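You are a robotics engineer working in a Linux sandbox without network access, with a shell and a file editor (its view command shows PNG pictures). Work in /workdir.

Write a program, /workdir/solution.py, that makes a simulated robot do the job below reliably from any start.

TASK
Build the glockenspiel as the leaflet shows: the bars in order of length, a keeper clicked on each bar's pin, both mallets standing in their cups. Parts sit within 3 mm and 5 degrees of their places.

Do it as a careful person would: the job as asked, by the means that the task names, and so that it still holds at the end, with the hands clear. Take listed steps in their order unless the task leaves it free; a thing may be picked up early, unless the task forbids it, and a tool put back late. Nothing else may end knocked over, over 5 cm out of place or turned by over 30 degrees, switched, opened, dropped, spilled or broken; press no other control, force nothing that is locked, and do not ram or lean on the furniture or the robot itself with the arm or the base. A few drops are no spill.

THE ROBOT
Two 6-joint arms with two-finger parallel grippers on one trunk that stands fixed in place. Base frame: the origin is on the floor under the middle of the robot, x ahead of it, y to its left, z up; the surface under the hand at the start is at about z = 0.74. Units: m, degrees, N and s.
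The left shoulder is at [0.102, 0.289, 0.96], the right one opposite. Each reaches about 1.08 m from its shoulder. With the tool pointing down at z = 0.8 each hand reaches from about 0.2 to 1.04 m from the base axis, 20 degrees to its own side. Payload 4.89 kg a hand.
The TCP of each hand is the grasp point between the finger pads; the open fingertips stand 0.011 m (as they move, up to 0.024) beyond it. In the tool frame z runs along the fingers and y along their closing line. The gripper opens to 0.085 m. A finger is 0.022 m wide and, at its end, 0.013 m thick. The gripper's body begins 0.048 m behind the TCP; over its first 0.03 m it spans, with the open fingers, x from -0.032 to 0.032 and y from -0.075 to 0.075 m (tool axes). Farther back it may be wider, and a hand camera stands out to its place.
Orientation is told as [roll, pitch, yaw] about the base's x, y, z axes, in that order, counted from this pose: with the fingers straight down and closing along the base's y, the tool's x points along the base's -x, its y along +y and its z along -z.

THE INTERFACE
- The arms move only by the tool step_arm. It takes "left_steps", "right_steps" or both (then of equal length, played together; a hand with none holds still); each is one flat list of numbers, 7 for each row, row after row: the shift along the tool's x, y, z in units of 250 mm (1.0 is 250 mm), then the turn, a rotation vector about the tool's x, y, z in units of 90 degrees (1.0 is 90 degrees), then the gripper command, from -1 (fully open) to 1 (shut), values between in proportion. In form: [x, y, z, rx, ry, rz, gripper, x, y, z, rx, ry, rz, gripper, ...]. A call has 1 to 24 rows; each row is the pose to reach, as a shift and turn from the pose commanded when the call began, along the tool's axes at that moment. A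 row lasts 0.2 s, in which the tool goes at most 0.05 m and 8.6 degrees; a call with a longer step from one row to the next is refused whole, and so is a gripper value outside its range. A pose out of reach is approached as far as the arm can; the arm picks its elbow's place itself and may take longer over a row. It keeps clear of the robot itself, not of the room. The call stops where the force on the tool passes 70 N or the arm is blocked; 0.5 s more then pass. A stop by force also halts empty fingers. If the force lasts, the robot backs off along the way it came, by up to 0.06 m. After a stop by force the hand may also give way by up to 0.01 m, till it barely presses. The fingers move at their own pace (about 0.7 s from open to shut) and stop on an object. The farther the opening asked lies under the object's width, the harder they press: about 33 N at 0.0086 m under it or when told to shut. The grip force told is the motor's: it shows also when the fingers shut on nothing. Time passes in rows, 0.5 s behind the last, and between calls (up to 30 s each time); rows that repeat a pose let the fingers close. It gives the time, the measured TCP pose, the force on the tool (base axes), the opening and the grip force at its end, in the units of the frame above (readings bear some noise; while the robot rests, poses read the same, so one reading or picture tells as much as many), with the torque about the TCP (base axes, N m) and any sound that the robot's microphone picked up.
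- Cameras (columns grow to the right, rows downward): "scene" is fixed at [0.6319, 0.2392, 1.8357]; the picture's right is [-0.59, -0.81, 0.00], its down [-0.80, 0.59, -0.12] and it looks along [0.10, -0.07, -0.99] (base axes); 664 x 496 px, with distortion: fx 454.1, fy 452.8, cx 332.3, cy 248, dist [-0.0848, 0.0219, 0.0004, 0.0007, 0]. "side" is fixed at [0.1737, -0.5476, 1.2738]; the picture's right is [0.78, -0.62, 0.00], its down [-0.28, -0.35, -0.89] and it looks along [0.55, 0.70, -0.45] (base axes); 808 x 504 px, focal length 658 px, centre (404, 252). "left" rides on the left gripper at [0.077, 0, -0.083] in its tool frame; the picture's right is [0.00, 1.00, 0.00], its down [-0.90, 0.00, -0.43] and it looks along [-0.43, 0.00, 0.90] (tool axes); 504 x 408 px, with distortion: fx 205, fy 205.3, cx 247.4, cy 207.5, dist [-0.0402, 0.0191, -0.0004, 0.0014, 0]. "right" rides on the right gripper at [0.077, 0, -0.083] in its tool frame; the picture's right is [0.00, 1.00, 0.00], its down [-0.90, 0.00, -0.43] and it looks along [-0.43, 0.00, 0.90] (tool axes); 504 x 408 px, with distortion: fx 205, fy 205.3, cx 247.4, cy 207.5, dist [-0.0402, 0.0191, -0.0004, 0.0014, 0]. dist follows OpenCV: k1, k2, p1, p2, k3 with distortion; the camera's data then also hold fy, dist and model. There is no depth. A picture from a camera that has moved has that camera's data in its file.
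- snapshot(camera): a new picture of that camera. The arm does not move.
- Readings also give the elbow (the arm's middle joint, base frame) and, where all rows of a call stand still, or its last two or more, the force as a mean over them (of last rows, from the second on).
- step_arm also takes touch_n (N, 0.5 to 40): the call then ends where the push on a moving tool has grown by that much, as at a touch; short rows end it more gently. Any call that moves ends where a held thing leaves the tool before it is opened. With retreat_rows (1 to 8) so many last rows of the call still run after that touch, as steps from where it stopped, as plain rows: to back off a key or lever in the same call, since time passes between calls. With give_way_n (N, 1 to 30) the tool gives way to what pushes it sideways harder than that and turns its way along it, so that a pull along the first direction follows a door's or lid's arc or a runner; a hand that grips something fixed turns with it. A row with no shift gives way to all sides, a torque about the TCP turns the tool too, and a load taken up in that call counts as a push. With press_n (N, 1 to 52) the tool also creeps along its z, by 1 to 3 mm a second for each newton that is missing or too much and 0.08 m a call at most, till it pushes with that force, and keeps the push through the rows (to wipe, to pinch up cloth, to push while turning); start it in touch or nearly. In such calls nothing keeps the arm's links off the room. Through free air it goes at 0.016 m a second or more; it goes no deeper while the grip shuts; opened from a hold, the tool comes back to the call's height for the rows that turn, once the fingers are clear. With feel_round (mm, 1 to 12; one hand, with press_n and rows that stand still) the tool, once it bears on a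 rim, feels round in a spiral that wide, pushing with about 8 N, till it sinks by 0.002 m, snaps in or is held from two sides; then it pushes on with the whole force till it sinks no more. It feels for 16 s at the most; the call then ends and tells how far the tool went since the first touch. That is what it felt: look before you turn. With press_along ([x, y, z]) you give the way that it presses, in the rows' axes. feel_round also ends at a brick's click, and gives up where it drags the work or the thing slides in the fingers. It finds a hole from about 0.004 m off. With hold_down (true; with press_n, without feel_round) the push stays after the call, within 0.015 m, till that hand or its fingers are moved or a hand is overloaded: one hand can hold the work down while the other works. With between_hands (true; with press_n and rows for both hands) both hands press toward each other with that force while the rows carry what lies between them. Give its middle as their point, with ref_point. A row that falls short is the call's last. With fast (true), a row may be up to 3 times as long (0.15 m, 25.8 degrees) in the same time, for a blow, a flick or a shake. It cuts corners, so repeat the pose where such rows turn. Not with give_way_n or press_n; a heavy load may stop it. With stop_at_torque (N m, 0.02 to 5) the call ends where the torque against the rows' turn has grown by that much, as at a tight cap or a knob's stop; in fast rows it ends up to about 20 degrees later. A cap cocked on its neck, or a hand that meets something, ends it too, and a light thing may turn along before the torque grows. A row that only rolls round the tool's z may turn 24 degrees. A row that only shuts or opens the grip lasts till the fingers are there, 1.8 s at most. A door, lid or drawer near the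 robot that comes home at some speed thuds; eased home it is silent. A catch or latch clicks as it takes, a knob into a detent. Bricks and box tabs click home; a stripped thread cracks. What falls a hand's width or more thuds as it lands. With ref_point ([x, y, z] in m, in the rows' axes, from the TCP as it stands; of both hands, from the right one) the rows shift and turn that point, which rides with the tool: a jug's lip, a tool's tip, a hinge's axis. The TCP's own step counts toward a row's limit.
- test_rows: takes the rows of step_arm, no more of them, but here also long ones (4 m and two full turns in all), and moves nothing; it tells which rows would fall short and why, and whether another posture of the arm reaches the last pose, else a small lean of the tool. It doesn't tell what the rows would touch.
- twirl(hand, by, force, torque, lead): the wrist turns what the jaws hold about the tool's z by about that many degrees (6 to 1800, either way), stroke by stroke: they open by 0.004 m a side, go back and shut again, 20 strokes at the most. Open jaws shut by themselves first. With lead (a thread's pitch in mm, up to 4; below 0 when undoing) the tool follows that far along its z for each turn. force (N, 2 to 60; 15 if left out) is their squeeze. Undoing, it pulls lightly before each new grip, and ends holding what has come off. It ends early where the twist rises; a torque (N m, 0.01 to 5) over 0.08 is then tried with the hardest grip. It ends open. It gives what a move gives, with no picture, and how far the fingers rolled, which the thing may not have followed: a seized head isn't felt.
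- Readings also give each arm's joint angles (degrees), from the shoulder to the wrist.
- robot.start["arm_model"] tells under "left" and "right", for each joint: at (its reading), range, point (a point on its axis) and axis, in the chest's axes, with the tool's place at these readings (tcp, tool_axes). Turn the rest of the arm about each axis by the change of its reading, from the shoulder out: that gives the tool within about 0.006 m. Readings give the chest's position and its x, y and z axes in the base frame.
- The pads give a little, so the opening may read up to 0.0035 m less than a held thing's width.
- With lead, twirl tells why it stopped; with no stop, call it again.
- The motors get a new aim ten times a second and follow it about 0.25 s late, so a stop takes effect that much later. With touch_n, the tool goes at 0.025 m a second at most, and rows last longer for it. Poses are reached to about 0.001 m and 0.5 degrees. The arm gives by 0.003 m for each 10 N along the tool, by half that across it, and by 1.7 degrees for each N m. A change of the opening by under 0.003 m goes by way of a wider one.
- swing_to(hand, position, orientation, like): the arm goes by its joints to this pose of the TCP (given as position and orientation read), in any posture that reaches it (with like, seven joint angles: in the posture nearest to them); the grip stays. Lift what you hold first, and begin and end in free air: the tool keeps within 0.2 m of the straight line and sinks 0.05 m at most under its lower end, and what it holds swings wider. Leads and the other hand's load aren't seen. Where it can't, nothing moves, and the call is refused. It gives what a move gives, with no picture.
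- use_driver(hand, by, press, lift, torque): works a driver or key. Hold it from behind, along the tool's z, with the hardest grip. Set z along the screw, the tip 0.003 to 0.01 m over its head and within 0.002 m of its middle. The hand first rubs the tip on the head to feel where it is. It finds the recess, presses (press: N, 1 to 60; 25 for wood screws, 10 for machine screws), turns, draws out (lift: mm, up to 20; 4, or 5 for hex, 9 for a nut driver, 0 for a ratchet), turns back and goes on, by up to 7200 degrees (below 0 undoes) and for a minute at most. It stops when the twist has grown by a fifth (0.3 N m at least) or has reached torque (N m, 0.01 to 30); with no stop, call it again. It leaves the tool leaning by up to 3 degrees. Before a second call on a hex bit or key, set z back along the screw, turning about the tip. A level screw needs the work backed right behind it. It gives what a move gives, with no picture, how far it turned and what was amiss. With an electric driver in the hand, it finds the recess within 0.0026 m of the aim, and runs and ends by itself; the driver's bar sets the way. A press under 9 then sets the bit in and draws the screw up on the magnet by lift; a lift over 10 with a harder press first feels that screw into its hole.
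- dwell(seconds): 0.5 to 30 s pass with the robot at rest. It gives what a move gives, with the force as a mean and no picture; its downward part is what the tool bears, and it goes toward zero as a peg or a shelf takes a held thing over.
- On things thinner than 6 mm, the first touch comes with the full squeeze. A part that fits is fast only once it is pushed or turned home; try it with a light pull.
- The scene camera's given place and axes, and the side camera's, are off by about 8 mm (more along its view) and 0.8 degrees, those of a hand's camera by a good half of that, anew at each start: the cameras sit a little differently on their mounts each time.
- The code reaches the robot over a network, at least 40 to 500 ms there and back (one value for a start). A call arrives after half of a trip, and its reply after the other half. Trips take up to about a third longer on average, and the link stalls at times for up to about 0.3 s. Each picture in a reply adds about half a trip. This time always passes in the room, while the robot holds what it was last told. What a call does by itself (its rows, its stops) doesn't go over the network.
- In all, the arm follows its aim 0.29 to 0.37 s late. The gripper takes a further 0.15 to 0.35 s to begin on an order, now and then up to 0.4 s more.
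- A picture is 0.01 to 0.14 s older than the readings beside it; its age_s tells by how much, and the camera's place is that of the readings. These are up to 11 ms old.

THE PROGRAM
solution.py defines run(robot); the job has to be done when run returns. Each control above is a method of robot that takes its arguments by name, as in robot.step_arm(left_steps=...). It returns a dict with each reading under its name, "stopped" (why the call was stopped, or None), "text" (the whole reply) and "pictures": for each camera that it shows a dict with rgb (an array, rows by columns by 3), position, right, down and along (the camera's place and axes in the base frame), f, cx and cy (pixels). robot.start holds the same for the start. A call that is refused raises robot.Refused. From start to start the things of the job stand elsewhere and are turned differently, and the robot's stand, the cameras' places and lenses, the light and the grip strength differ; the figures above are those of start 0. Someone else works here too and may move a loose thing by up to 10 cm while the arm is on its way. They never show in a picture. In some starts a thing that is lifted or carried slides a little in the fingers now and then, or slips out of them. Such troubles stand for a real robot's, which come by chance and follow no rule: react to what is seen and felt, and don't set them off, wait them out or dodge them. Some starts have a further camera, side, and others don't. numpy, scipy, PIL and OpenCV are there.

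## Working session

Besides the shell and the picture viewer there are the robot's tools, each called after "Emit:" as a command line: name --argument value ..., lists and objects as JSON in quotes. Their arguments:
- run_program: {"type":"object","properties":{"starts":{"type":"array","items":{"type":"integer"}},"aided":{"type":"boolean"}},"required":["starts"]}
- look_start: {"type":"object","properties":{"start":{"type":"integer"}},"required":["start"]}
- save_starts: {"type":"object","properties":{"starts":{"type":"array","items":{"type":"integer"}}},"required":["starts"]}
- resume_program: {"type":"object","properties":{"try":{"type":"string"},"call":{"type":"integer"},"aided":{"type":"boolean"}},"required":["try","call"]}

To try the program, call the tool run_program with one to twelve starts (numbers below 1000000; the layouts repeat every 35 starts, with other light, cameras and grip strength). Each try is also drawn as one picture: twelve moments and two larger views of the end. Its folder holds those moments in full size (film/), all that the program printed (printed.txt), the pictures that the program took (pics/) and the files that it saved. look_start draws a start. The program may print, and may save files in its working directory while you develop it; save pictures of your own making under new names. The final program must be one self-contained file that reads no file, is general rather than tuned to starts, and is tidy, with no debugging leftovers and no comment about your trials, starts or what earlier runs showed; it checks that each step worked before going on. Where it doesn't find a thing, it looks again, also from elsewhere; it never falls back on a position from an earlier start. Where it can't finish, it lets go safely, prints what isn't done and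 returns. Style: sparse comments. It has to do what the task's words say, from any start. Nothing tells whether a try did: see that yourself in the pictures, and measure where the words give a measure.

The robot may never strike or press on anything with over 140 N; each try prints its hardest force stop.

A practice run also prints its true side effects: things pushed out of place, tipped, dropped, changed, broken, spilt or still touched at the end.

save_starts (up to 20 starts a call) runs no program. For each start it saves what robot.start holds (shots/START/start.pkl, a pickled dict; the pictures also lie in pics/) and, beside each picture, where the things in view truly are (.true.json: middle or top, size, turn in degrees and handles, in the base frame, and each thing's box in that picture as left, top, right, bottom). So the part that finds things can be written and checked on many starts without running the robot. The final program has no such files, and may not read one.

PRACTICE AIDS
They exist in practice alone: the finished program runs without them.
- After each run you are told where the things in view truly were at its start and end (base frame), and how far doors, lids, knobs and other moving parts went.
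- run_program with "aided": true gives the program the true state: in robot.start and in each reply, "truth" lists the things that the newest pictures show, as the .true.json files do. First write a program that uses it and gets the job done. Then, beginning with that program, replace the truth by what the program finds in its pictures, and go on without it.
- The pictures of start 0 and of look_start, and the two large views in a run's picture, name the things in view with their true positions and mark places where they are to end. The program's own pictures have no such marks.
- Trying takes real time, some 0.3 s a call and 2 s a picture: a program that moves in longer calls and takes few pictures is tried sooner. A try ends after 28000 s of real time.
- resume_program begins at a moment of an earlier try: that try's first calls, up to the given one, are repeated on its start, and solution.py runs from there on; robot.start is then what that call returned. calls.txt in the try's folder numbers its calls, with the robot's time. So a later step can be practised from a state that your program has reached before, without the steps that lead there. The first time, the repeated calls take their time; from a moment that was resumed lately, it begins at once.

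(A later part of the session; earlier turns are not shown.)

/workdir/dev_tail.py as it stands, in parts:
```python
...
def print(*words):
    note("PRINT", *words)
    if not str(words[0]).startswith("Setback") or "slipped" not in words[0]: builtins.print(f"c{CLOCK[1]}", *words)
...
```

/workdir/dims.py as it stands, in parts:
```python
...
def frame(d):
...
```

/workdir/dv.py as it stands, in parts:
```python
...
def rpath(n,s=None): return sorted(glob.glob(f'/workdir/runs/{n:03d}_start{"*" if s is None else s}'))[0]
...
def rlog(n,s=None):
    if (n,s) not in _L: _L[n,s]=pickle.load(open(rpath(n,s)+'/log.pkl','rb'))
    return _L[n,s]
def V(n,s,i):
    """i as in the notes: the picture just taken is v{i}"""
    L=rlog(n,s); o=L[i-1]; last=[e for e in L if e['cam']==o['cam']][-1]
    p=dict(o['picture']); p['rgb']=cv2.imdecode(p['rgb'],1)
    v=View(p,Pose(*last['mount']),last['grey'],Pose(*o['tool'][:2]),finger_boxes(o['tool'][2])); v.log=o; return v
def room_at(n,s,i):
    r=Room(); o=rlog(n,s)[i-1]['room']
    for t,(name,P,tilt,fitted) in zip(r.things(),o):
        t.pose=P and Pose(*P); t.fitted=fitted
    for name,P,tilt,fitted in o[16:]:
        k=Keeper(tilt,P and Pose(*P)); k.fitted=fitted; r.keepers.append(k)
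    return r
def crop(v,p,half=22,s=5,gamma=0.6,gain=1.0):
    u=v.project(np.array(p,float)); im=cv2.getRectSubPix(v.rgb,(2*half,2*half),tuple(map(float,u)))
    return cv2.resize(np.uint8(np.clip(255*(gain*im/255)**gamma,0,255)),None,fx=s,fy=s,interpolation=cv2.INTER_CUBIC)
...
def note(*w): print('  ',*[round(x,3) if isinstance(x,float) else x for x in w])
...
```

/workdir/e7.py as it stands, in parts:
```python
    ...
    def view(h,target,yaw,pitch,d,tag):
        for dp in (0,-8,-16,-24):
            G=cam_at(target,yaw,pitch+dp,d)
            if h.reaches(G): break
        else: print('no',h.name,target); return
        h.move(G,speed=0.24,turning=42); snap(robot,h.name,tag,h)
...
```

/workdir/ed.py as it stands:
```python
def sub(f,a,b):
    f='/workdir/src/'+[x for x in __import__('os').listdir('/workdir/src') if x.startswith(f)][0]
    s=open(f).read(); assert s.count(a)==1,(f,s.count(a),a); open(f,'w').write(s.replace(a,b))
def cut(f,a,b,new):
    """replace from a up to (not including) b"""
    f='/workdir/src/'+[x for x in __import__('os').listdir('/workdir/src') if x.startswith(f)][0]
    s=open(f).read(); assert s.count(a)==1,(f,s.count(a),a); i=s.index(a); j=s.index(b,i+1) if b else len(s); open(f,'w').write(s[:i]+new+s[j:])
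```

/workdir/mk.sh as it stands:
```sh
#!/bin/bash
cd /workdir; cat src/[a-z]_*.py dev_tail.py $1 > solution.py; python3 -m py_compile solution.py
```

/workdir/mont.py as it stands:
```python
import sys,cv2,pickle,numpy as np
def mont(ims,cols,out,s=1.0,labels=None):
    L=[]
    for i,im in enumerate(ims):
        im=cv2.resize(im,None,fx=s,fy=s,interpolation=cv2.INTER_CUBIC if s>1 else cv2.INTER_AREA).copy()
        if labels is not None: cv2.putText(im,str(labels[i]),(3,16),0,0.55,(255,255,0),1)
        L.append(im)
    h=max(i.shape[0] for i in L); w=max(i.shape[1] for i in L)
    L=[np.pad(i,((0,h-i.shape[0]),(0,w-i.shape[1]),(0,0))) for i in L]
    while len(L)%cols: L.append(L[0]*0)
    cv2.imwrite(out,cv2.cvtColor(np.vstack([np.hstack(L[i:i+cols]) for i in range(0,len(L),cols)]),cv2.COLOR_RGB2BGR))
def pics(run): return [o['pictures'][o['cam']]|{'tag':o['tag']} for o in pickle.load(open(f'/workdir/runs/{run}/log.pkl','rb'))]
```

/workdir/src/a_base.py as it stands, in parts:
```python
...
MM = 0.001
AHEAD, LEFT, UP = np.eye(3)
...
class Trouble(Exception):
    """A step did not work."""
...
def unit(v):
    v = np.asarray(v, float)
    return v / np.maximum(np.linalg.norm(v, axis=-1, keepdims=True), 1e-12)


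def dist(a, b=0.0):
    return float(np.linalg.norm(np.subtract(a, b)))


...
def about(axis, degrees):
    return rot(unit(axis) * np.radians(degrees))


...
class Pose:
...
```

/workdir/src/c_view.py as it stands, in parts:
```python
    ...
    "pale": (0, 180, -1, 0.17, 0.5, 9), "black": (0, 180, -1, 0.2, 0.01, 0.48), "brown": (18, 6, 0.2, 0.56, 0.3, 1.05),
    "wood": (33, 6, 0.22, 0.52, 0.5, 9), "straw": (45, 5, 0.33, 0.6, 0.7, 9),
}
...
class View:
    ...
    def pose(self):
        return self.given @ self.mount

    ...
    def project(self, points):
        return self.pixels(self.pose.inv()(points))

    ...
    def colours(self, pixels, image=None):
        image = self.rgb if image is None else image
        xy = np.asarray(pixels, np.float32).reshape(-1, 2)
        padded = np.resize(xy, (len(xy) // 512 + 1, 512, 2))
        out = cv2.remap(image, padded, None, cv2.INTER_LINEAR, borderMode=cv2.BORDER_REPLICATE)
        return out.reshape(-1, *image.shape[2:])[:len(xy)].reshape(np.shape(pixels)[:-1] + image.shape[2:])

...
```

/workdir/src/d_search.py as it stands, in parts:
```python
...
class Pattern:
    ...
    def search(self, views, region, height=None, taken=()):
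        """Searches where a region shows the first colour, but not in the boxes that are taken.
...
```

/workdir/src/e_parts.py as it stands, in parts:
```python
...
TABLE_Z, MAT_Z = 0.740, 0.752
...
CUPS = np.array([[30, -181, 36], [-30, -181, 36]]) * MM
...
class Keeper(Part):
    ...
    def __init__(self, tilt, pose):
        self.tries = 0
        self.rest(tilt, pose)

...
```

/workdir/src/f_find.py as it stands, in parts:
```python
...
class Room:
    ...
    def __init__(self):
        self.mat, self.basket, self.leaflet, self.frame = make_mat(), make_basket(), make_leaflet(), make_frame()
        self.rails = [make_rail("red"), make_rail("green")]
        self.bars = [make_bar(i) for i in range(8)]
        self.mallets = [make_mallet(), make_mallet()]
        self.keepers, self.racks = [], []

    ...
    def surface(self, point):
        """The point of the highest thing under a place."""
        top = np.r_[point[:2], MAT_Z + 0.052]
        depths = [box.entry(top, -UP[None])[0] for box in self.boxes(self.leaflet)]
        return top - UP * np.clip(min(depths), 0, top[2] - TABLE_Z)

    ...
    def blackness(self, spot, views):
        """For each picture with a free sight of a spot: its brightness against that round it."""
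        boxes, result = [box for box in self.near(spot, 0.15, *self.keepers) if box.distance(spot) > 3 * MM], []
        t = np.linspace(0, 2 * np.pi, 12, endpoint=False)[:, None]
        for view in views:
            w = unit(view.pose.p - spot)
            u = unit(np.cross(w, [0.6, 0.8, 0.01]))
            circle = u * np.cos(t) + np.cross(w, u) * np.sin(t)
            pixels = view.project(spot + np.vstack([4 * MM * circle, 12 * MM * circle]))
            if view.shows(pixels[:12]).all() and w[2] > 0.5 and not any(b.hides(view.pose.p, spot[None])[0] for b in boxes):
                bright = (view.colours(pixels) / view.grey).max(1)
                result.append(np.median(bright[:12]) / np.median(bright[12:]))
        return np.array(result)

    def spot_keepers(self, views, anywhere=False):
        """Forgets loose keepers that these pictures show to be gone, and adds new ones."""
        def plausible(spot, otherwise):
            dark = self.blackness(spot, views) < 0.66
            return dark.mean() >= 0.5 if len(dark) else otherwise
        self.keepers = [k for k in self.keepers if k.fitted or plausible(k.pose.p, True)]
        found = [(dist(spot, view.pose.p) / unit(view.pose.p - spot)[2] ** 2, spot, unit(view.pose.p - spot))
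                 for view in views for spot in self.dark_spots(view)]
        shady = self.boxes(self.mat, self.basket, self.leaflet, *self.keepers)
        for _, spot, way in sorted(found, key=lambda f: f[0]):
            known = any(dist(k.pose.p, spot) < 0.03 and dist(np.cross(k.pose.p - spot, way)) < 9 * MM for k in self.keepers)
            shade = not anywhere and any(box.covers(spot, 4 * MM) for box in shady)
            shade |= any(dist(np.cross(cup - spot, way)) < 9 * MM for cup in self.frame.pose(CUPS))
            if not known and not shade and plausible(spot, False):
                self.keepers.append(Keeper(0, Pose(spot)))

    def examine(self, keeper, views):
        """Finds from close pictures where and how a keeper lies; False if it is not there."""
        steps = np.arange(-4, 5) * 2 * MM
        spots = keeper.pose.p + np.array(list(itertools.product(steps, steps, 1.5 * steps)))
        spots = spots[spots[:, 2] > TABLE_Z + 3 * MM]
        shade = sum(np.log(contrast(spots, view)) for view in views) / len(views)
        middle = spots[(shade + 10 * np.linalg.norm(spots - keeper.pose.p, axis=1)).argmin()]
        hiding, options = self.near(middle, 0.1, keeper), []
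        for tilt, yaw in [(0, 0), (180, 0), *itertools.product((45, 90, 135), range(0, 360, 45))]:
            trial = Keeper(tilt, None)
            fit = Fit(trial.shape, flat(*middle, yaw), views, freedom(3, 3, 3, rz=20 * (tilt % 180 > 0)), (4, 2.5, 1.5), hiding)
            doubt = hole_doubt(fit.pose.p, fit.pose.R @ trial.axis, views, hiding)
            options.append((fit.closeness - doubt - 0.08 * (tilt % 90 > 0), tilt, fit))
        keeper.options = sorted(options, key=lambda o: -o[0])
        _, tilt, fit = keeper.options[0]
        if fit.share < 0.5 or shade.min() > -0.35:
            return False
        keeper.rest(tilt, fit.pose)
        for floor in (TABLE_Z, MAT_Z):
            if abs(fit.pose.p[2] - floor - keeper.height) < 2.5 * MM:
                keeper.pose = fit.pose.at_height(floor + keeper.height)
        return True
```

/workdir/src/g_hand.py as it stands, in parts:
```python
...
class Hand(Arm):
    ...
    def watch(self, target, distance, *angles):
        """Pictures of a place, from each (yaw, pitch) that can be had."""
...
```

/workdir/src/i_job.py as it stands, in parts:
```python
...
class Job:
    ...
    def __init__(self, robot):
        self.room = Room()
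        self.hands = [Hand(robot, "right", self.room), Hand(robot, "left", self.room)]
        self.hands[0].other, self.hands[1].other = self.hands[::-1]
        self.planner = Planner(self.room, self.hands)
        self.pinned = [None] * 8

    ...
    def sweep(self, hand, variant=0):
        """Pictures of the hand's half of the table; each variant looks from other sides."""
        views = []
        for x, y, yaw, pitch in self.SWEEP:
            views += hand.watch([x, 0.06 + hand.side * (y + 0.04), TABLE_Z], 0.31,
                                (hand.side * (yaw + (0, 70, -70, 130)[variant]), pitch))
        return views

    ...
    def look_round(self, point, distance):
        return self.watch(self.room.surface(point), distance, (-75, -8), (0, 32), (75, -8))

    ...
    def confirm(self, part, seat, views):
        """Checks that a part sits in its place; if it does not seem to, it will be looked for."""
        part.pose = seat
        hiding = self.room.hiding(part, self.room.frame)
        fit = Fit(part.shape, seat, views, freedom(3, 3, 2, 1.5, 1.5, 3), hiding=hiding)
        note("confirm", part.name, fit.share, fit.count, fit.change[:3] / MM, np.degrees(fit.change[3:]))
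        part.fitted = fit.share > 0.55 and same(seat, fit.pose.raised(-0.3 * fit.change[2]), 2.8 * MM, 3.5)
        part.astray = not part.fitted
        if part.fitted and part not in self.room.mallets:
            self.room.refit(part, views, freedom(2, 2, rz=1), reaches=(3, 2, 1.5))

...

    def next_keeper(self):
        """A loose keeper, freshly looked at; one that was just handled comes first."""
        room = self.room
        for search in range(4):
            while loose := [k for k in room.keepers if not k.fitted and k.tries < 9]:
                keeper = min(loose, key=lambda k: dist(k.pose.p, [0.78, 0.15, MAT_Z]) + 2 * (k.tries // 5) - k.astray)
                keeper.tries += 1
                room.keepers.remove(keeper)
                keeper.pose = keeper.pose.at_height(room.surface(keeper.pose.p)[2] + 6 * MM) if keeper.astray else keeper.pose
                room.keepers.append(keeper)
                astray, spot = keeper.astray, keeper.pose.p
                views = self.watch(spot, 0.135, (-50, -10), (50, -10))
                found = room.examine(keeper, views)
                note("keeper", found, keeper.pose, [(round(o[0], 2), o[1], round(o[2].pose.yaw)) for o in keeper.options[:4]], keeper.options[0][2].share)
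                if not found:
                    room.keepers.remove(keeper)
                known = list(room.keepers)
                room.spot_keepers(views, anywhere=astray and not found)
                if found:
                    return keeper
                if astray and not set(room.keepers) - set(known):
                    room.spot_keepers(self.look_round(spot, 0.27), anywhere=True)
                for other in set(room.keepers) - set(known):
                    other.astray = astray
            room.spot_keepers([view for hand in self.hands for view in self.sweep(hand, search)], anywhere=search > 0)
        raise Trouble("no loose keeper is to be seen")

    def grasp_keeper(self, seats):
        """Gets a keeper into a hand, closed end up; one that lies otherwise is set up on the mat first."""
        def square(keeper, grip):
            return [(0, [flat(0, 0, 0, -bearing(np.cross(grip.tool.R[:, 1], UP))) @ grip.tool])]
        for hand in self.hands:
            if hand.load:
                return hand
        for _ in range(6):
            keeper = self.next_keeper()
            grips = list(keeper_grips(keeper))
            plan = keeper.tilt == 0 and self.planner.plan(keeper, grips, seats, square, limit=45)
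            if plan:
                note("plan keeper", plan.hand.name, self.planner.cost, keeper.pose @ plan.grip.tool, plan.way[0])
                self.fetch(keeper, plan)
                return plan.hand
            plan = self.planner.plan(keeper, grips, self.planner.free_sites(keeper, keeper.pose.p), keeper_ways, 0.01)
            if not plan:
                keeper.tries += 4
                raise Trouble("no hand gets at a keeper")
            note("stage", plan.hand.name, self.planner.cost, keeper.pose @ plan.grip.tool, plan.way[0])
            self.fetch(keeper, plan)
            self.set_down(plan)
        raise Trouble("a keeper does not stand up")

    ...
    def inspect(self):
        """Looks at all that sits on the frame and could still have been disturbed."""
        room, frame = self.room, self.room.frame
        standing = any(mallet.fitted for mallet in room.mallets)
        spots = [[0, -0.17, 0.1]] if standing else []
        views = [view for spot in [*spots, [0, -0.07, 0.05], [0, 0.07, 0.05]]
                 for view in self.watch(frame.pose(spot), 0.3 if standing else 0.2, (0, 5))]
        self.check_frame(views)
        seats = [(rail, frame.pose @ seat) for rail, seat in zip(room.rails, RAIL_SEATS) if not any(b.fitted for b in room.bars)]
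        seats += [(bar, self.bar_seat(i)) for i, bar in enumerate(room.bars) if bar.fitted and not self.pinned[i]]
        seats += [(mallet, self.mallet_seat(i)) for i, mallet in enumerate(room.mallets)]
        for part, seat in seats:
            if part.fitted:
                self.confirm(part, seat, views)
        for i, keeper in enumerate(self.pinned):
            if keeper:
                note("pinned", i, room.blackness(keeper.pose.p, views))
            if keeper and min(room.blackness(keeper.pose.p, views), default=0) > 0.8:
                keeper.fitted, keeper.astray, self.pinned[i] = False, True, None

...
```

```bash
cd /workdir && grep -h " keeper \(True\|False\)" runs/021_start*/notes.txt | awk '{print $5, $NF}' | sort | awk '{printf "%s:%.2f ", substr($1,1,1), $2}'; echo; grep -h "pinned" runs/021_start*/notes.txt | cut -c1-80 | head -20; grep -h -A2 " felt" runs/021_start*/notes.txt | cut -c1-170 | head -30
```

```text
F:0.00 F:0.00 F:0.00 F:0.00 F:0.00 F:0.00 F:0.00 F:0.02 F:0.10 F:0.11 F:0.13 F:0.14 F:0.15 F:0.15 F:0.15 F:0.15 F:0.15 F:0.17 F:0.17 F:0.18 F:0.20 F:0.20 F:0.21 F:0.21 F:0.22 F:0.22 F:0.23 F:0.24 F:0.24 F:0.24 F:0.25 F:0.25 F:0.25 F:0.25 F:0.25 F:0.26 F:0.28 F:0.28 F:0.29 F:0.29 F:0.29 F:0.29 F:0.29 F:0.29 F:0.30 F:0.30 F:0.30 F:0.30 F:0.31 F:0.32 F:0.32 F:0.33 F:0.33 F:0.34 F:0.34 F:0.34 F:0.34 F:0.35 F:0.35 F:0.35 F:0.36 F:0.37 F:0.37 F:0.38 F:0.38 F:0.38 F:0.38 F:0.39 F:0.39 F:0.40 F:0.41 F:0.42 F:0.43 F:0.45 F:0.46 F:0.48 F:0.48 F:0.49 T:0.50 T:0.50 T:0.50 T:0.51 T:0.51 T:0.51 T:0.53 T:0.54 T:0.59 T:0.60 T:0.64 T:0.65 T:0.70 T:0.78 T:0.91 T:0.91 T:0.93 T:0.93 T:0.94 T:0.94 T:0.94 T:0.94 T:0.94 T:0.94 T:0.94 T:0.95 T:0.95 T:0.95 T:0.96 T:0.96 T:0.96 T:0.96 T:0.96 T:0.96 T:0.96 T:0.96 T:0.96 T:0.96 T:0.96 T:0.96 T:0.96 T:0.96 T:0.96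 T:0.96 T:0.96 T:0.96 T:0.96 T:0.96 T:0.96 T:0.96 T:0.96 
c345 t776 v90 pinned 0 [0.27 0.25]
c345 t776 v90 pinned 1 [0.24]
c345 t776 v90 pinned 2 [0.25]
c345 t776 v90 pinned 3 [0.4 0.4]
c345 t776 v90 pinned 4 [0.37 0.38]
c345 t776 v90 pinned 5 [0.35 0.37]
c345 t776 v90 pinned 6 [0.34 0.33]
c345 t776 v90 pinned 7 [0.26 0.22]
c382 t861 v97 pinned 0 [0.38 0.37 0.42]
c382 t861 v97 pinned 1 [0.33 0.3  0.38]
c382 t861 v97 pinned 2 [0.31 0.27 0.3 ]
c382 t861 v97 pinned 3 [0.47 0.39 0.41]
c382 t861 v97 pinned 4 [0.43 0.39 0.4 ]
c382 t861 v97 pinned 5 [0.48 0.41 0.42]
c382 t861 v97 pinned 6 [0.46 0.39 0.42]
c382 t861 v97 pinned 7 [0.26 0.24 0.27]
c453 t1026 v129 pinned 0 [0.36 0.37 0.39]
c453 t1026 v129 pinned 1 [0.32 0.3  0.37]
c453 t1026 v129 pinned 2 [0.3  0.29 0.33]
c453 t1026 v129 pinned 3 [0.44 0.39 0.41]
c359 t810 v92 felt 0.0005964 [ 1.24  0.72 -0.4 ] stopped in row 2 (right hand): it sank and bears again, or is held from two sides; the commanded pose is now the measured
c361 t814 v92 state stand_mallet [1]
c361 t814 v92 plan mallet right 5.667 <[57.7  0.  12.7] [ 0. 45.  0.]v>
--
c235 t507 v65 felt [ 1.41 -0.35 -1.66] stopped in row 2 (left hand): it sank and bears again, or is held from two sides; the commanded pose is now the measured one
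c237 t510 v65 state click_keeper [2]
c241 t520 v67 keeper True <[927.  235.6 746.5] [2.9 0.  0. ]> [[0.7 90 3] [0.66 90 -178] [0.41 90 -88] [0.39 45 31]] 0.9552
--
c340 t756 v101 felt [ 2.53  0.19 -2.03] stopped in row 2 (left hand): it sank and bears again, or is held from two sides; the commanded pose is now the measured one
c342 t759 v101 state click_keeper [6]
c346 t769 v103 keeper True <[979.5 500.5 746. ] [0. 0. 0.]> [[0.68 0 0] [0.49 90 44] [0.48 180 0] [0.46 90 -43]] 0.9552
--
c243 t469 v65 felt [ 0.09  0.95 -1.51] stopped in row 2 (left hand): it sank and bears again, or is held from two sides; the commanded pose is now the measured one
c245 t473 v65 state click_keeper [2]
c250 t484 v67 keeper True <[977.3  60.8 746. ] [0. 0. 0.]> [[0.82 0 0] [0.63 180 0] [0.56 90 -46] [0.53 90 42]] 0.9286
--
c312 t619 v84 felt [-0.32  0.6  -1.22] stopped in row 2 (left hand): it sank and bears again, or is held from two sides; the commanded pose is now the measured one
c314 t622 v84 state click_keeper [5]
c318 t630 v86 keeper True <[771.9 352.6 760.9] [0. 0. 0.]> [[0.4 0 0] [0.39 90 4] [0.35 90 92] [0.32 90 -87]] 0.5035
--
c353 t725 v94 felt [-0.38  0.77 -1.25] stopped in row 2 (left hand): it sank and bears again, or is held from two sides; the commanded pose is now the measured one
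c355 t728 v94 state click_keeper [7]
c359 t737 v96 keeper False <[771.9 352.6 760.9] [0. 0. 0.]> [[0 0 0] [0 180 0] [0 90 0] [0 90 45]] 0
```

```bash
cd /workdir && ls shots | tr '\n' ' '; cat > t9.py <<'E'
from dv import *
import re
ims=[]
for s in (8,27,32,34):
    for l in open(rpath(21,s)+'/notes.txt'):
        m=re.match(r'c\d+ t\d+ v(\d+) keeper (True|False) <\[(.*?)\].* (\S+)$',l)
        if not m: continue
        i=int(m[1]); p=np.array(m[3].split(),float)*MM; out=[]
        for v in (V(21,s,i-1),V(21,s,i)):
            w=unit(v.pose.p-p); u=unit(np.cross(w,[.6,.8,.01])); t=np.linspace(0,6.28,12,endpoint=False)[:,None]; c=u*np.cos(t)+np.cross(w,u)*np.sin(t)
            col=np.median(v.colours(v.project(p+4*MM*c))/v.grey,axis=0); out.append(col)
        if m[2]=='True' or float(m[4])>0.3: print(s,i,m[2][0],m[4],np.round(out,2).tolist())
E
python3 t9.py | awk 'NR%2==1' | head -60
```

```text
0 1 10 11 12 13 14 15 16 17 18 19 2 20 21 22 23 24 25 26 27 28 29 3 30 31 32 33 34 4 5 6 7 8 9 8 59 T 0.9104 [[0.2199999988079071, 0.20999999344348907, 0.2199999988079071], [0.25, 0.23000000417232513, 0.23999999463558197]]
8 67 T 0.9286 [[0.10000000149011612, 0.09000000357627869, 0.07000000029802322], [0.14000000059604645, 0.12999999523162842, 0.12999999523162842]]
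8 73 T 0.9552 [[0.17000000178813934, 0.1599999964237213, 0.17000000178813934], [0.23999999463558197, 0.23000000417232513, 0.23999999463558197]]
8 82 T 0.9552 [[0.2199999988079071, 0.20999999344348907, 0.2199999988079071], [0.2199999988079071, 0.2199999988079071, 0.23000000417232513]]
8 88 T 0.9552 [[0.20999999344348907, 0.20999999344348907, 0.2199999988079071], [0.27000001072883606, 0.27000001072883606, 0.2800000011920929]]
8 98 T 0.603 [[0.1599999964237213, 0.1599999964237213, 0.12999999523162842], [0.20000000298023224, 0.1899999976158142, 0.18000000715255737]]
8 140 F 0.3793 [[0.4399999976158142, 0.30000001192092896, 0.23000000417232513], [0.25, 0.17000000178813934, 0.07000000029802322]]
8 144 F 0.3045 [[0.3100000023841858, 0.2199999988079071, 0.1899999976158142], [0.4300000071525574, 0.30000001192092896, 0.1599999964237213]]
8 154 F 0.4229 [[0.4099999964237213, 0.27000001072883606, 0.47999998927116394], [0.23000000417232513, 0.20999999344348907, 0.1899999976158142]]
8 194 F 0.4328 [[0.28999999165534973, 0.18000000715255737, 0.18000000715255737], [0.4099999964237213, 0.3499999940395355, 0.33000001311302185]]
8 208 F 0.3388 [[0.3499999940395355, 0.25, 0.1899999976158142], [0.3700000047683716, 0.23999999463558197, 0.23000000417232513]]
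8 232 F 0.3759 [[0.6499999761581421, 0.41999998688697815, 0.28999999165534973], [0.9200000166893005, 0.8100000023841858, 0.7599999904632568]]
8 240 F 0.3081 [[0.36000001430511475, 0.3199999928474426, 0.2199999988079071], [0.699999988079071, 0.6600000262260437, 0.5199999809265137]]
8 260 T 0.506 [[0.3400000035762787, 0.23999999463558197, 0.20999999344348907], [0.25999999046325684, 0.2199999988079071, 0.1899999976158142]]
8 282 F 0.4782 [[0.6100000143051147, 0.38999998569488525, 0.27000001072883606], [0.3400000035762787, 0.23000000417232513, 0.18000000715255737]]
8 288 F 0.3378 [[0.8700000047683716, 0.7200000286102295, 0.6299999952316284], [0.3499999940395355, 0.3400000035762787, 0.3100000023841858]]
8 300 F 0.3485 [[0.41999998688697815, 0.28999999165534973, 0.15000000596046448], [0.3100000023841858, 0.2199999988079071, 0.18000000715255737]]
8 304 F 0.3575 [[0.5, 0.1899999976158142, 0.17000000178813934], [0.23999999463558197, 0.1899999976158142, 0.15000000596046448]]
8 310 T 0.5376 [[0.2199999988079071, 0.14000000059604645, 0.14000000059604645], [0.28999999165534973, 0.25, 0.25]]
8 332 F 0.3474 [[0.3100000023841858, 0.20999999344348907, 0.17000000178813934], [0.3799999952316284, 0.23999999463558197, 0.23999999463558197]]
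8 348 F 0.3876 [[0.4000000059604645, 0.27000001072883606, 0.20000000298023224], [0.23000000417232513, 0.15000000596046448, 0.07000000029802322]]
8 354 T 0.5891 [[0.5400000214576721, 0.4099999964237213, 0.25999999046325684], [0.3499999940395355, 0.25, 0.14000000059604645]]
8 380 F 0.4778 [[0.8899999856948853, 0.7799999713897705, 0.7400000095367432], [0.6299999952316284, 0.4000000059604645, 0.27000001072883606]]
8 388 F 0.3019 [[0.3700000047683716, 0.23999999463558197, 0.30000001192092896], [0.5299999713897705, 0.36000001430511475, 0.5299999713897705]]
8 412 F 0.3003 [[0.38999998569488525, 0.25, 0.2199999988079071], [0.3199999928474426, 0.2199999988079071, 0.1599999964237213]]
8 428 F 0.3781 [[0.38999998569488525, 0.27000001072883606, 0.20000000298023224], [0.23000000417232513, 0.12999999523162842, 0.07999999821186066]]
8 432 F 0.4507 [[0.5600000023841858, 0.36000001430511475, 0.25], [0.5099999904632568, 0.33000001311302185, 0.23000000417232513]]
27 56 T 0.9403 [[0.20999999344348907, 0.1899999976158142, 0.20000000298023224], [0.20000000298023224, 0.1899999976158142, 0.1899999976158142]]
27 64 T 0.9552 [[0.25, 0.23000000417232513, 0.25], [0.20999999344348907, 0.1899999976158142, 0.20000000298023224]]
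27 72 T 0.9403 [[0.20000000298023224, 0.1899999976158142, 0.1899999976158142], [0.17000000178813934, 0.1599999964237213, 0.1599999964237213]]
27 78 T 0.94 [[0.23000000417232513, 0.20999999344348907, 0.23000000417232513], [0.20999999344348907, 0.20000000298023224, 0.20999999344348907]]
27 86 T 0.9552 [[0.1899999976158142, 0.17000000178813934, 0.17000000178813934], [0.10000000149011612, 0.09000000357627869, 0.07999999821186066]]
32 63 T 0.7826 [[0.23000000417232513, 0.20999999344348907, 0.20999999344348907], [0.17000000178813934, 0.15000000596046448, 0.15000000596046448]]
32 70 T 0.9552 [[0.23999999463558197, 0.23000000417232513, 0.23000000417232513], [0.25, 0.23000000417232513, 0.23999999463558197]]
32 77 T 0.9552 [[0.23000000417232513, 0.2199999988079071, 0.2199999988079071], [0.2199999988079071, 0.20999999344348907, 0.20999999344348907]]
32 85 T 0.9552 [[0.2199999988079071, 0.20000000298023224, 0.20999999344348907], [0.14000000059604645, 0.11999999731779099, 0.10999999940395355]]
32 92 T 0.9552 [[0.1599999964237213, 0.14000000059604645, 0.15000000596046448], [0.18000000715255737, 0.1599999964237213, 0.1599999964237213]]
32 98 T 0.9552 [[0.27000001072883606, 0.25999999046325684, 0.27000001072883606], [0.23999999463558197, 0.2199999988079071, 0.23000000417232513]]
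34 79 T 0.9552 [[0.25, 0.23999999463558197, 0.25], [0.2199999988079071, 0.2199999988079071, 0.2199999988079071]]
34 87 T 0.9552 [[0.23999999463558197, 0.23000000417232513, 0.23999999463558197], [0.20999999344348907, 0.1899999976158142, 0.20000000298023224]]
34 95 T 0.9403 [[0.23999999463558197, 0.23000000417232513, 0.23999999463558197], [0.20999999344348907, 0.20000000298023224, 0.20999999344348907]]
34 103 T 0.9552 [[0.23999999463558197, 0.23000000417232513, 0.23000000417232513], [0.20000000298023224, 0.1899999976158142, 0.1899999976158142]]
```

```bash
cd /workdir && sed -n '/^c314/,/^c372/p' runs/021_start8/notes.txt | cut -c1-190 | grep -v "steady\|lowered\|frame\|heard" | head -30; cat > t9.py <<'E'
from dv import *
ims=[]
for i,p in ((86,[771.9,352.6,760.9]),(98,None)):
    if p is None:
        import re
        l=[l for l in open(rpath(21,8)+'/notes.txt') if ' v98 keeper' in l][0]; p=np.array(re.search(r'<\[(.*?)\]',l)[1].split(),float)
    for j in (i-1,i): ims.append(crop(V(21,8,j),np.array(p)*MM,40,3))
mont(ims,4,'my/a.png',1)
E
python3 t9.py
```

```text
c314 t622 v84 state click_keeper [5]
c318 t630 v86 keeper True <[771.9 352.6 760.9] [0. 0. 0.]> [[0.4 0 0] [0.39 90 4] [0.35 90 92] [0.32 90 -87]] 0.5035
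c318 t630 v86 PRINT Setback: no hand gets at a keeper.
c318 t630 v86 state click_keeper [5]
c323 t654 v88 keeper True <[ 939.3 -170.   758. ] [0. 0. 0.]> [[0.79 0 0] [0.59 180 0] [0.5 90 -43] [0.46 90 139]] 0.9552
c323 t654 v88 plan keeper right 8.788 <[ 938.7 -169.4  781.1] [-45. -20.   0.]v> <[743.9 239.2 833.4] [ 90. -20.   0.]v>
c325 t661 v89 pre keeper 0.9062 <[ 0.6 -0.4  0. ] [0. 0. 0.]>
c328 t666 v89 took 0.013 <[-1.5  0.  -0.9] [0.  0.1 0. ]>
c337 t683 v90 state click_keeper [6]
c342 t699 v92 keeper True <[1039.9  429.4  746. ] [0. 0. 0.]> [[0.67 0 0] [0.48 90 -138] [0.47 180 0] [0.47 90 -47]] 0.9552
c342 t699 v92 plan keeper left 9.799 <[1032.6  425.2  769.1] [ 30. -20.   0.]v> <[740.8 198.7 833.7] [ 90. -20.   0.]v>
c344 t706 v93 pre keeper 0.9143 <[0.7 0.1 0. ] [0. 0. 0.]>
c347 t711 v93 took 0.0127 <[ 0.3  0.  -0.9] [0. 0. 0.]>
c353 t725 v94 felt [-0.38  0.77 -1.25] stopped in row 2 (left hand): it sank and bears again, or is held from two sides; the commanded pose is now the measured one
c355 t728 v94 state click_keeper [7]
c359 t737 v96 keeper False <[771.9 352.6 760.9] [0. 0. 0.]> [[0 0 0] [0 180 0] [0 90 0] [0 90 45]] 0
c363 t748 v98 keeper True <[835.1 475.  746.5] [-128.2    0.     0. ]> [[0.49 90 -128] [0.47 0 0] [0.46 90 52] [0.46 90 -41]] 0.603
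c363 t748 v98 PRINT Setback: no hand gets at a keeper.
c363 t748 v98 state click_keeper [7]
c403 t824 v116 keeper False <[759.9 188.1 763.6] [0. 0. 0.]> [[0.22 90 134] [0.16 135 135] [0.15 90 -136] [0.14 90 -5]] 0.2166
c407 t834 v118 keeper False <[656.1 158.8 763.6] [0. 0. 0.]> [[0.05 45 0] [0.01 180 0] [0 90 -135] [0 90 -90]] 0.1713
c411 t842 v120 keeper False <[652.  188.8 763.6] [0. 0. 0.]> [[0.2 90 -91] [0.16 90 -177] [0.13 45 -1] [0.12 90 2]] 0.2175
c415 t851 v122 keeper False <[652.4 235.6 763.6] [0. 0. 0.]> [[0.1 90 0] [0.06 90 179] [0.06 90 -93] [0.03 135 -90]] 0.09531
c419 t862 v124 keeper False <[775.3 434.4 770.4] [0. 0. 0.]> [[0.3 90 -90] [0.26 90 178] [0.22 90 -4] [0.21 90 90]] 0.4094
c424 t875 v126 keeper False <[ 773.1 -192.9  758. ] [0. 0. 0.]> [[0.19 90 180] [0.18 90 -1] [0.15 90 91] [0.14 90 -89]] 0.2037
c428 t884 v128 keeper False <[ 847.1 -201.   758. ] [0. 0. 0.]> [[0.23 90 87] [0.22 90 -93] [0.21 90 -131] [0.17 90 139]] 0.2429
c432 t893 v130 keeper False <[ 859.7 -202.   758. ] [0. 0. 0.]> [[0.14 0 0] [0.12 90 49] [0.12 90 135] [0.12 90 -43]] 0.1819
c454 t937 v140 keeper False <[758.7 121.6 776.7] [0. 0. 0.]> [[0.32 90 -179] [0.32 90 1] [0.18 0 0] [0.16 90 88]] 0.3793
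c458 t946 v142 keeper True <[756.5 189.9 778.5] [-89.2   0.    0. ]> [[0.49 90 -89] [0.45 90 90] [0.42 90 -179] [0.34 90 1]] 0.5
c458 t946 v142 PRINT Setback: no hand gets at a keeper.
```

View /workdir/my/a.png

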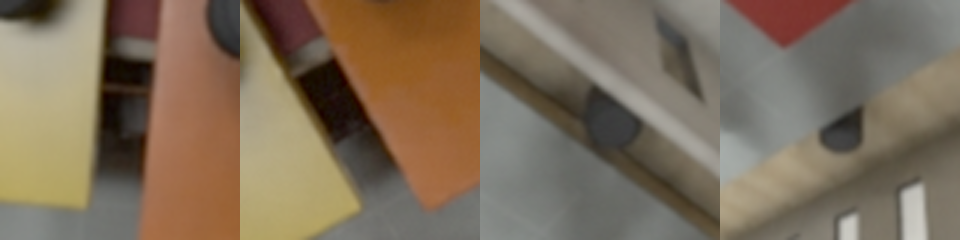

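```bash
cd /workdir && cat > e1.py <<'E'
from ed import *
sub('f','''        """For each picture with a free sight of a spot: its brightness against that round it."""''',
 '''        """For each picture with a free sight of a spot: its brightness and tint against the brightness round it."""''')
sub('f','''                bright = (view.colours(pixels) / view.grey).max(1)
                result.append(np.median(bright[:12]) / np.median(bright[12:]))''',
'''                colours = view.colours(pixels) / view.grey
                own = np.median(colours[:12], axis=0)
                result.append((own.max() + 2 * max(0.0, np.ptp(own) - 0.03)) / np.median(colours[12:].max(1)))''')
sub('f','self.keepers, self.racks = [], []','self.keepers, self.racks, self.shadows = [], [], []')
sub('f','''            shade |= any(dist(np.cross(cup - spot, way)) < 9 * MM for cup in self.frame.pose(CUPS))''',
'''            shade |= any(dist(np.cross(dark - spot, way)) < 9 * MM for dark in [*self.frame.pose(CUPS), *self.shadows])''')
sub('f','if fit.share < 0.5 or shade.min() > -0.35:','if fit.share < 0.55 or shade.min() > -0.35 or min(self.blackness(fit.pose.p, views), default=0) > 0.7:')
cut('i','    def next_keeper(self):','    def grasp_keeper','''    def look_at_keeper(self, keeper):
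        """Looks closely at a keeper; if it is gone, notes those round about. False if it is gone."""
        room, astray = self.room, keeper.astray
        if astray:
            room.shadows.clear()
            keeper.pose, spot = None, keeper.pose.p
            keeper.pose = Pose(room.surface(spot) + 6 * MM * UP)
        spot, turn = keeper.pose.p, (0, 0, 40, -40)[keeper.tries % 4]
        views = self.watch(spot, 0.135, (turn - 50, -10), (turn + 50, -10))
        found = room.examine(keeper, views)
        note("keeper", found, keeper.pose, [(round(o[0], 2), o[1], round(o[2].pose.yaw)) for o in keeper.options[:4]], keeper.options[0][2].share)
        if not found:
            room.keepers.remove(keeper)
            room.shadows += [spot] * (not astray and not keeper.tries)
        known = set(room.keepers)
        room.spot_keepers(views, anywhere=astray and not found)
        if astray and not found:
            if set(room.keepers) <= known:
                room.spot_keepers(self.look_round(spot, 0.27), anywhere=True)
            for other in set(room.keepers) - known:
                other.urgent = True
        return found

    def next_keeper(self):
        """A loose keeper, freshly looked at; one that was just handled comes first, an awkward one last."""
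        room = self.room
        for _ in range(4):
            while loose := [k for k in room.keepers if not k.fitted and k.tries < 9]:
                keeper = min(loose, key=lambda k: dist(k.pose.p, [0.78, 0.15, MAT_Z]) + 2 * (k.tries // 5) - (k.astray or k.urgent))
                if self.look_at_keeper(keeper):
                    keeper.tries += 1
                    return keeper
            search = next(self.searches) % 4
            if search == 3:
                room.shadows.clear()
            room.spot_keepers([view for hand in self.hands for view in self.sweep(hand, search)], anywhere=search > 0)
            for keeper in room.keepers:
                keeper.tries -= 2 * (keeper.tries > 8)
        raise Trouble("no loose keeper is to be seen")

''')
sub('i','self.pinned = [None] * 8','self.pinned, self.searches = [None] * 8, itertools.count()')
sub('e','        self.tries = 0\n','        self.tries, self.urgent = 0, False\n')
sub('i','part.fitted = fit.share > 0.55 and','part.fitted = fit.share > (0.4 if part in self.room.mallets else 0.55) and')
sub('i','default=0) > 0.8:','default=0) > 0.9:')
sub('c','''    "wood": (33, 6, 0.22, 0.52, 0.5, 9), "straw"''','''    "straw"''')
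E
python3 e1.py && ./mk.sh && cat > t9.py <<'E'
from dv import *
for s in (8,27,32,34):
    L=rlog(21,s); n=len(L); r=room_at(21,s,n); vs=[V(21,s,i) for i in (n-2,n-1,n)]
    print(s,[r.blackness(k.pose.p,vs).round(2).tolist() for k in r.keepers if k.fitted])
E
python3 t9.py | sed 's/0000[0-9]*\|9999[0-9]*//g'
```

```text
8 [[0.52, 0.5, 0.54], [0.52, 0.54, 0.57], [0.50, 0.44, 0.44], [0.58, 0.50, 0.44], [0.64, 0.51, 0.5], [0.63, 0.51, 0.52], [0.63, 0.44, 0.62]]
27 [[0.61, 0.62, 0.58], [0.61, 0.51, 0.57], [0.62, 0.46, 0.56], [0.56, 0.43, 0.44], [0.66, 0.51, 0.55], [0.68, 0.54, 0.56], [0.67, 0.51, 0.57], [0.25, 0.25, 0.25]]
32 [[0.47, 0.56, 0.58], [0.55, 0.46, 0.49], [0.46, 0.40, 0.44], [0.5, 0.46, 0.41], [0.55, 0.46, 0.38], [0.58, 0.5, 0.46], [0.51, 0.38, 0.49], [0.25, 0.20, 0.25]]
34 [[0.58, 0.52, 0.58], [0.62, 0.56, 0.57], [0.67, 0.51, 0.50], [0.54, 0.47, 0.46], [0.62, 0.46, 0.51], [0.67, 0.47, 0.54], [0.64, 0.46, 0.62], [0.31, 0.23, 0.28]]
```

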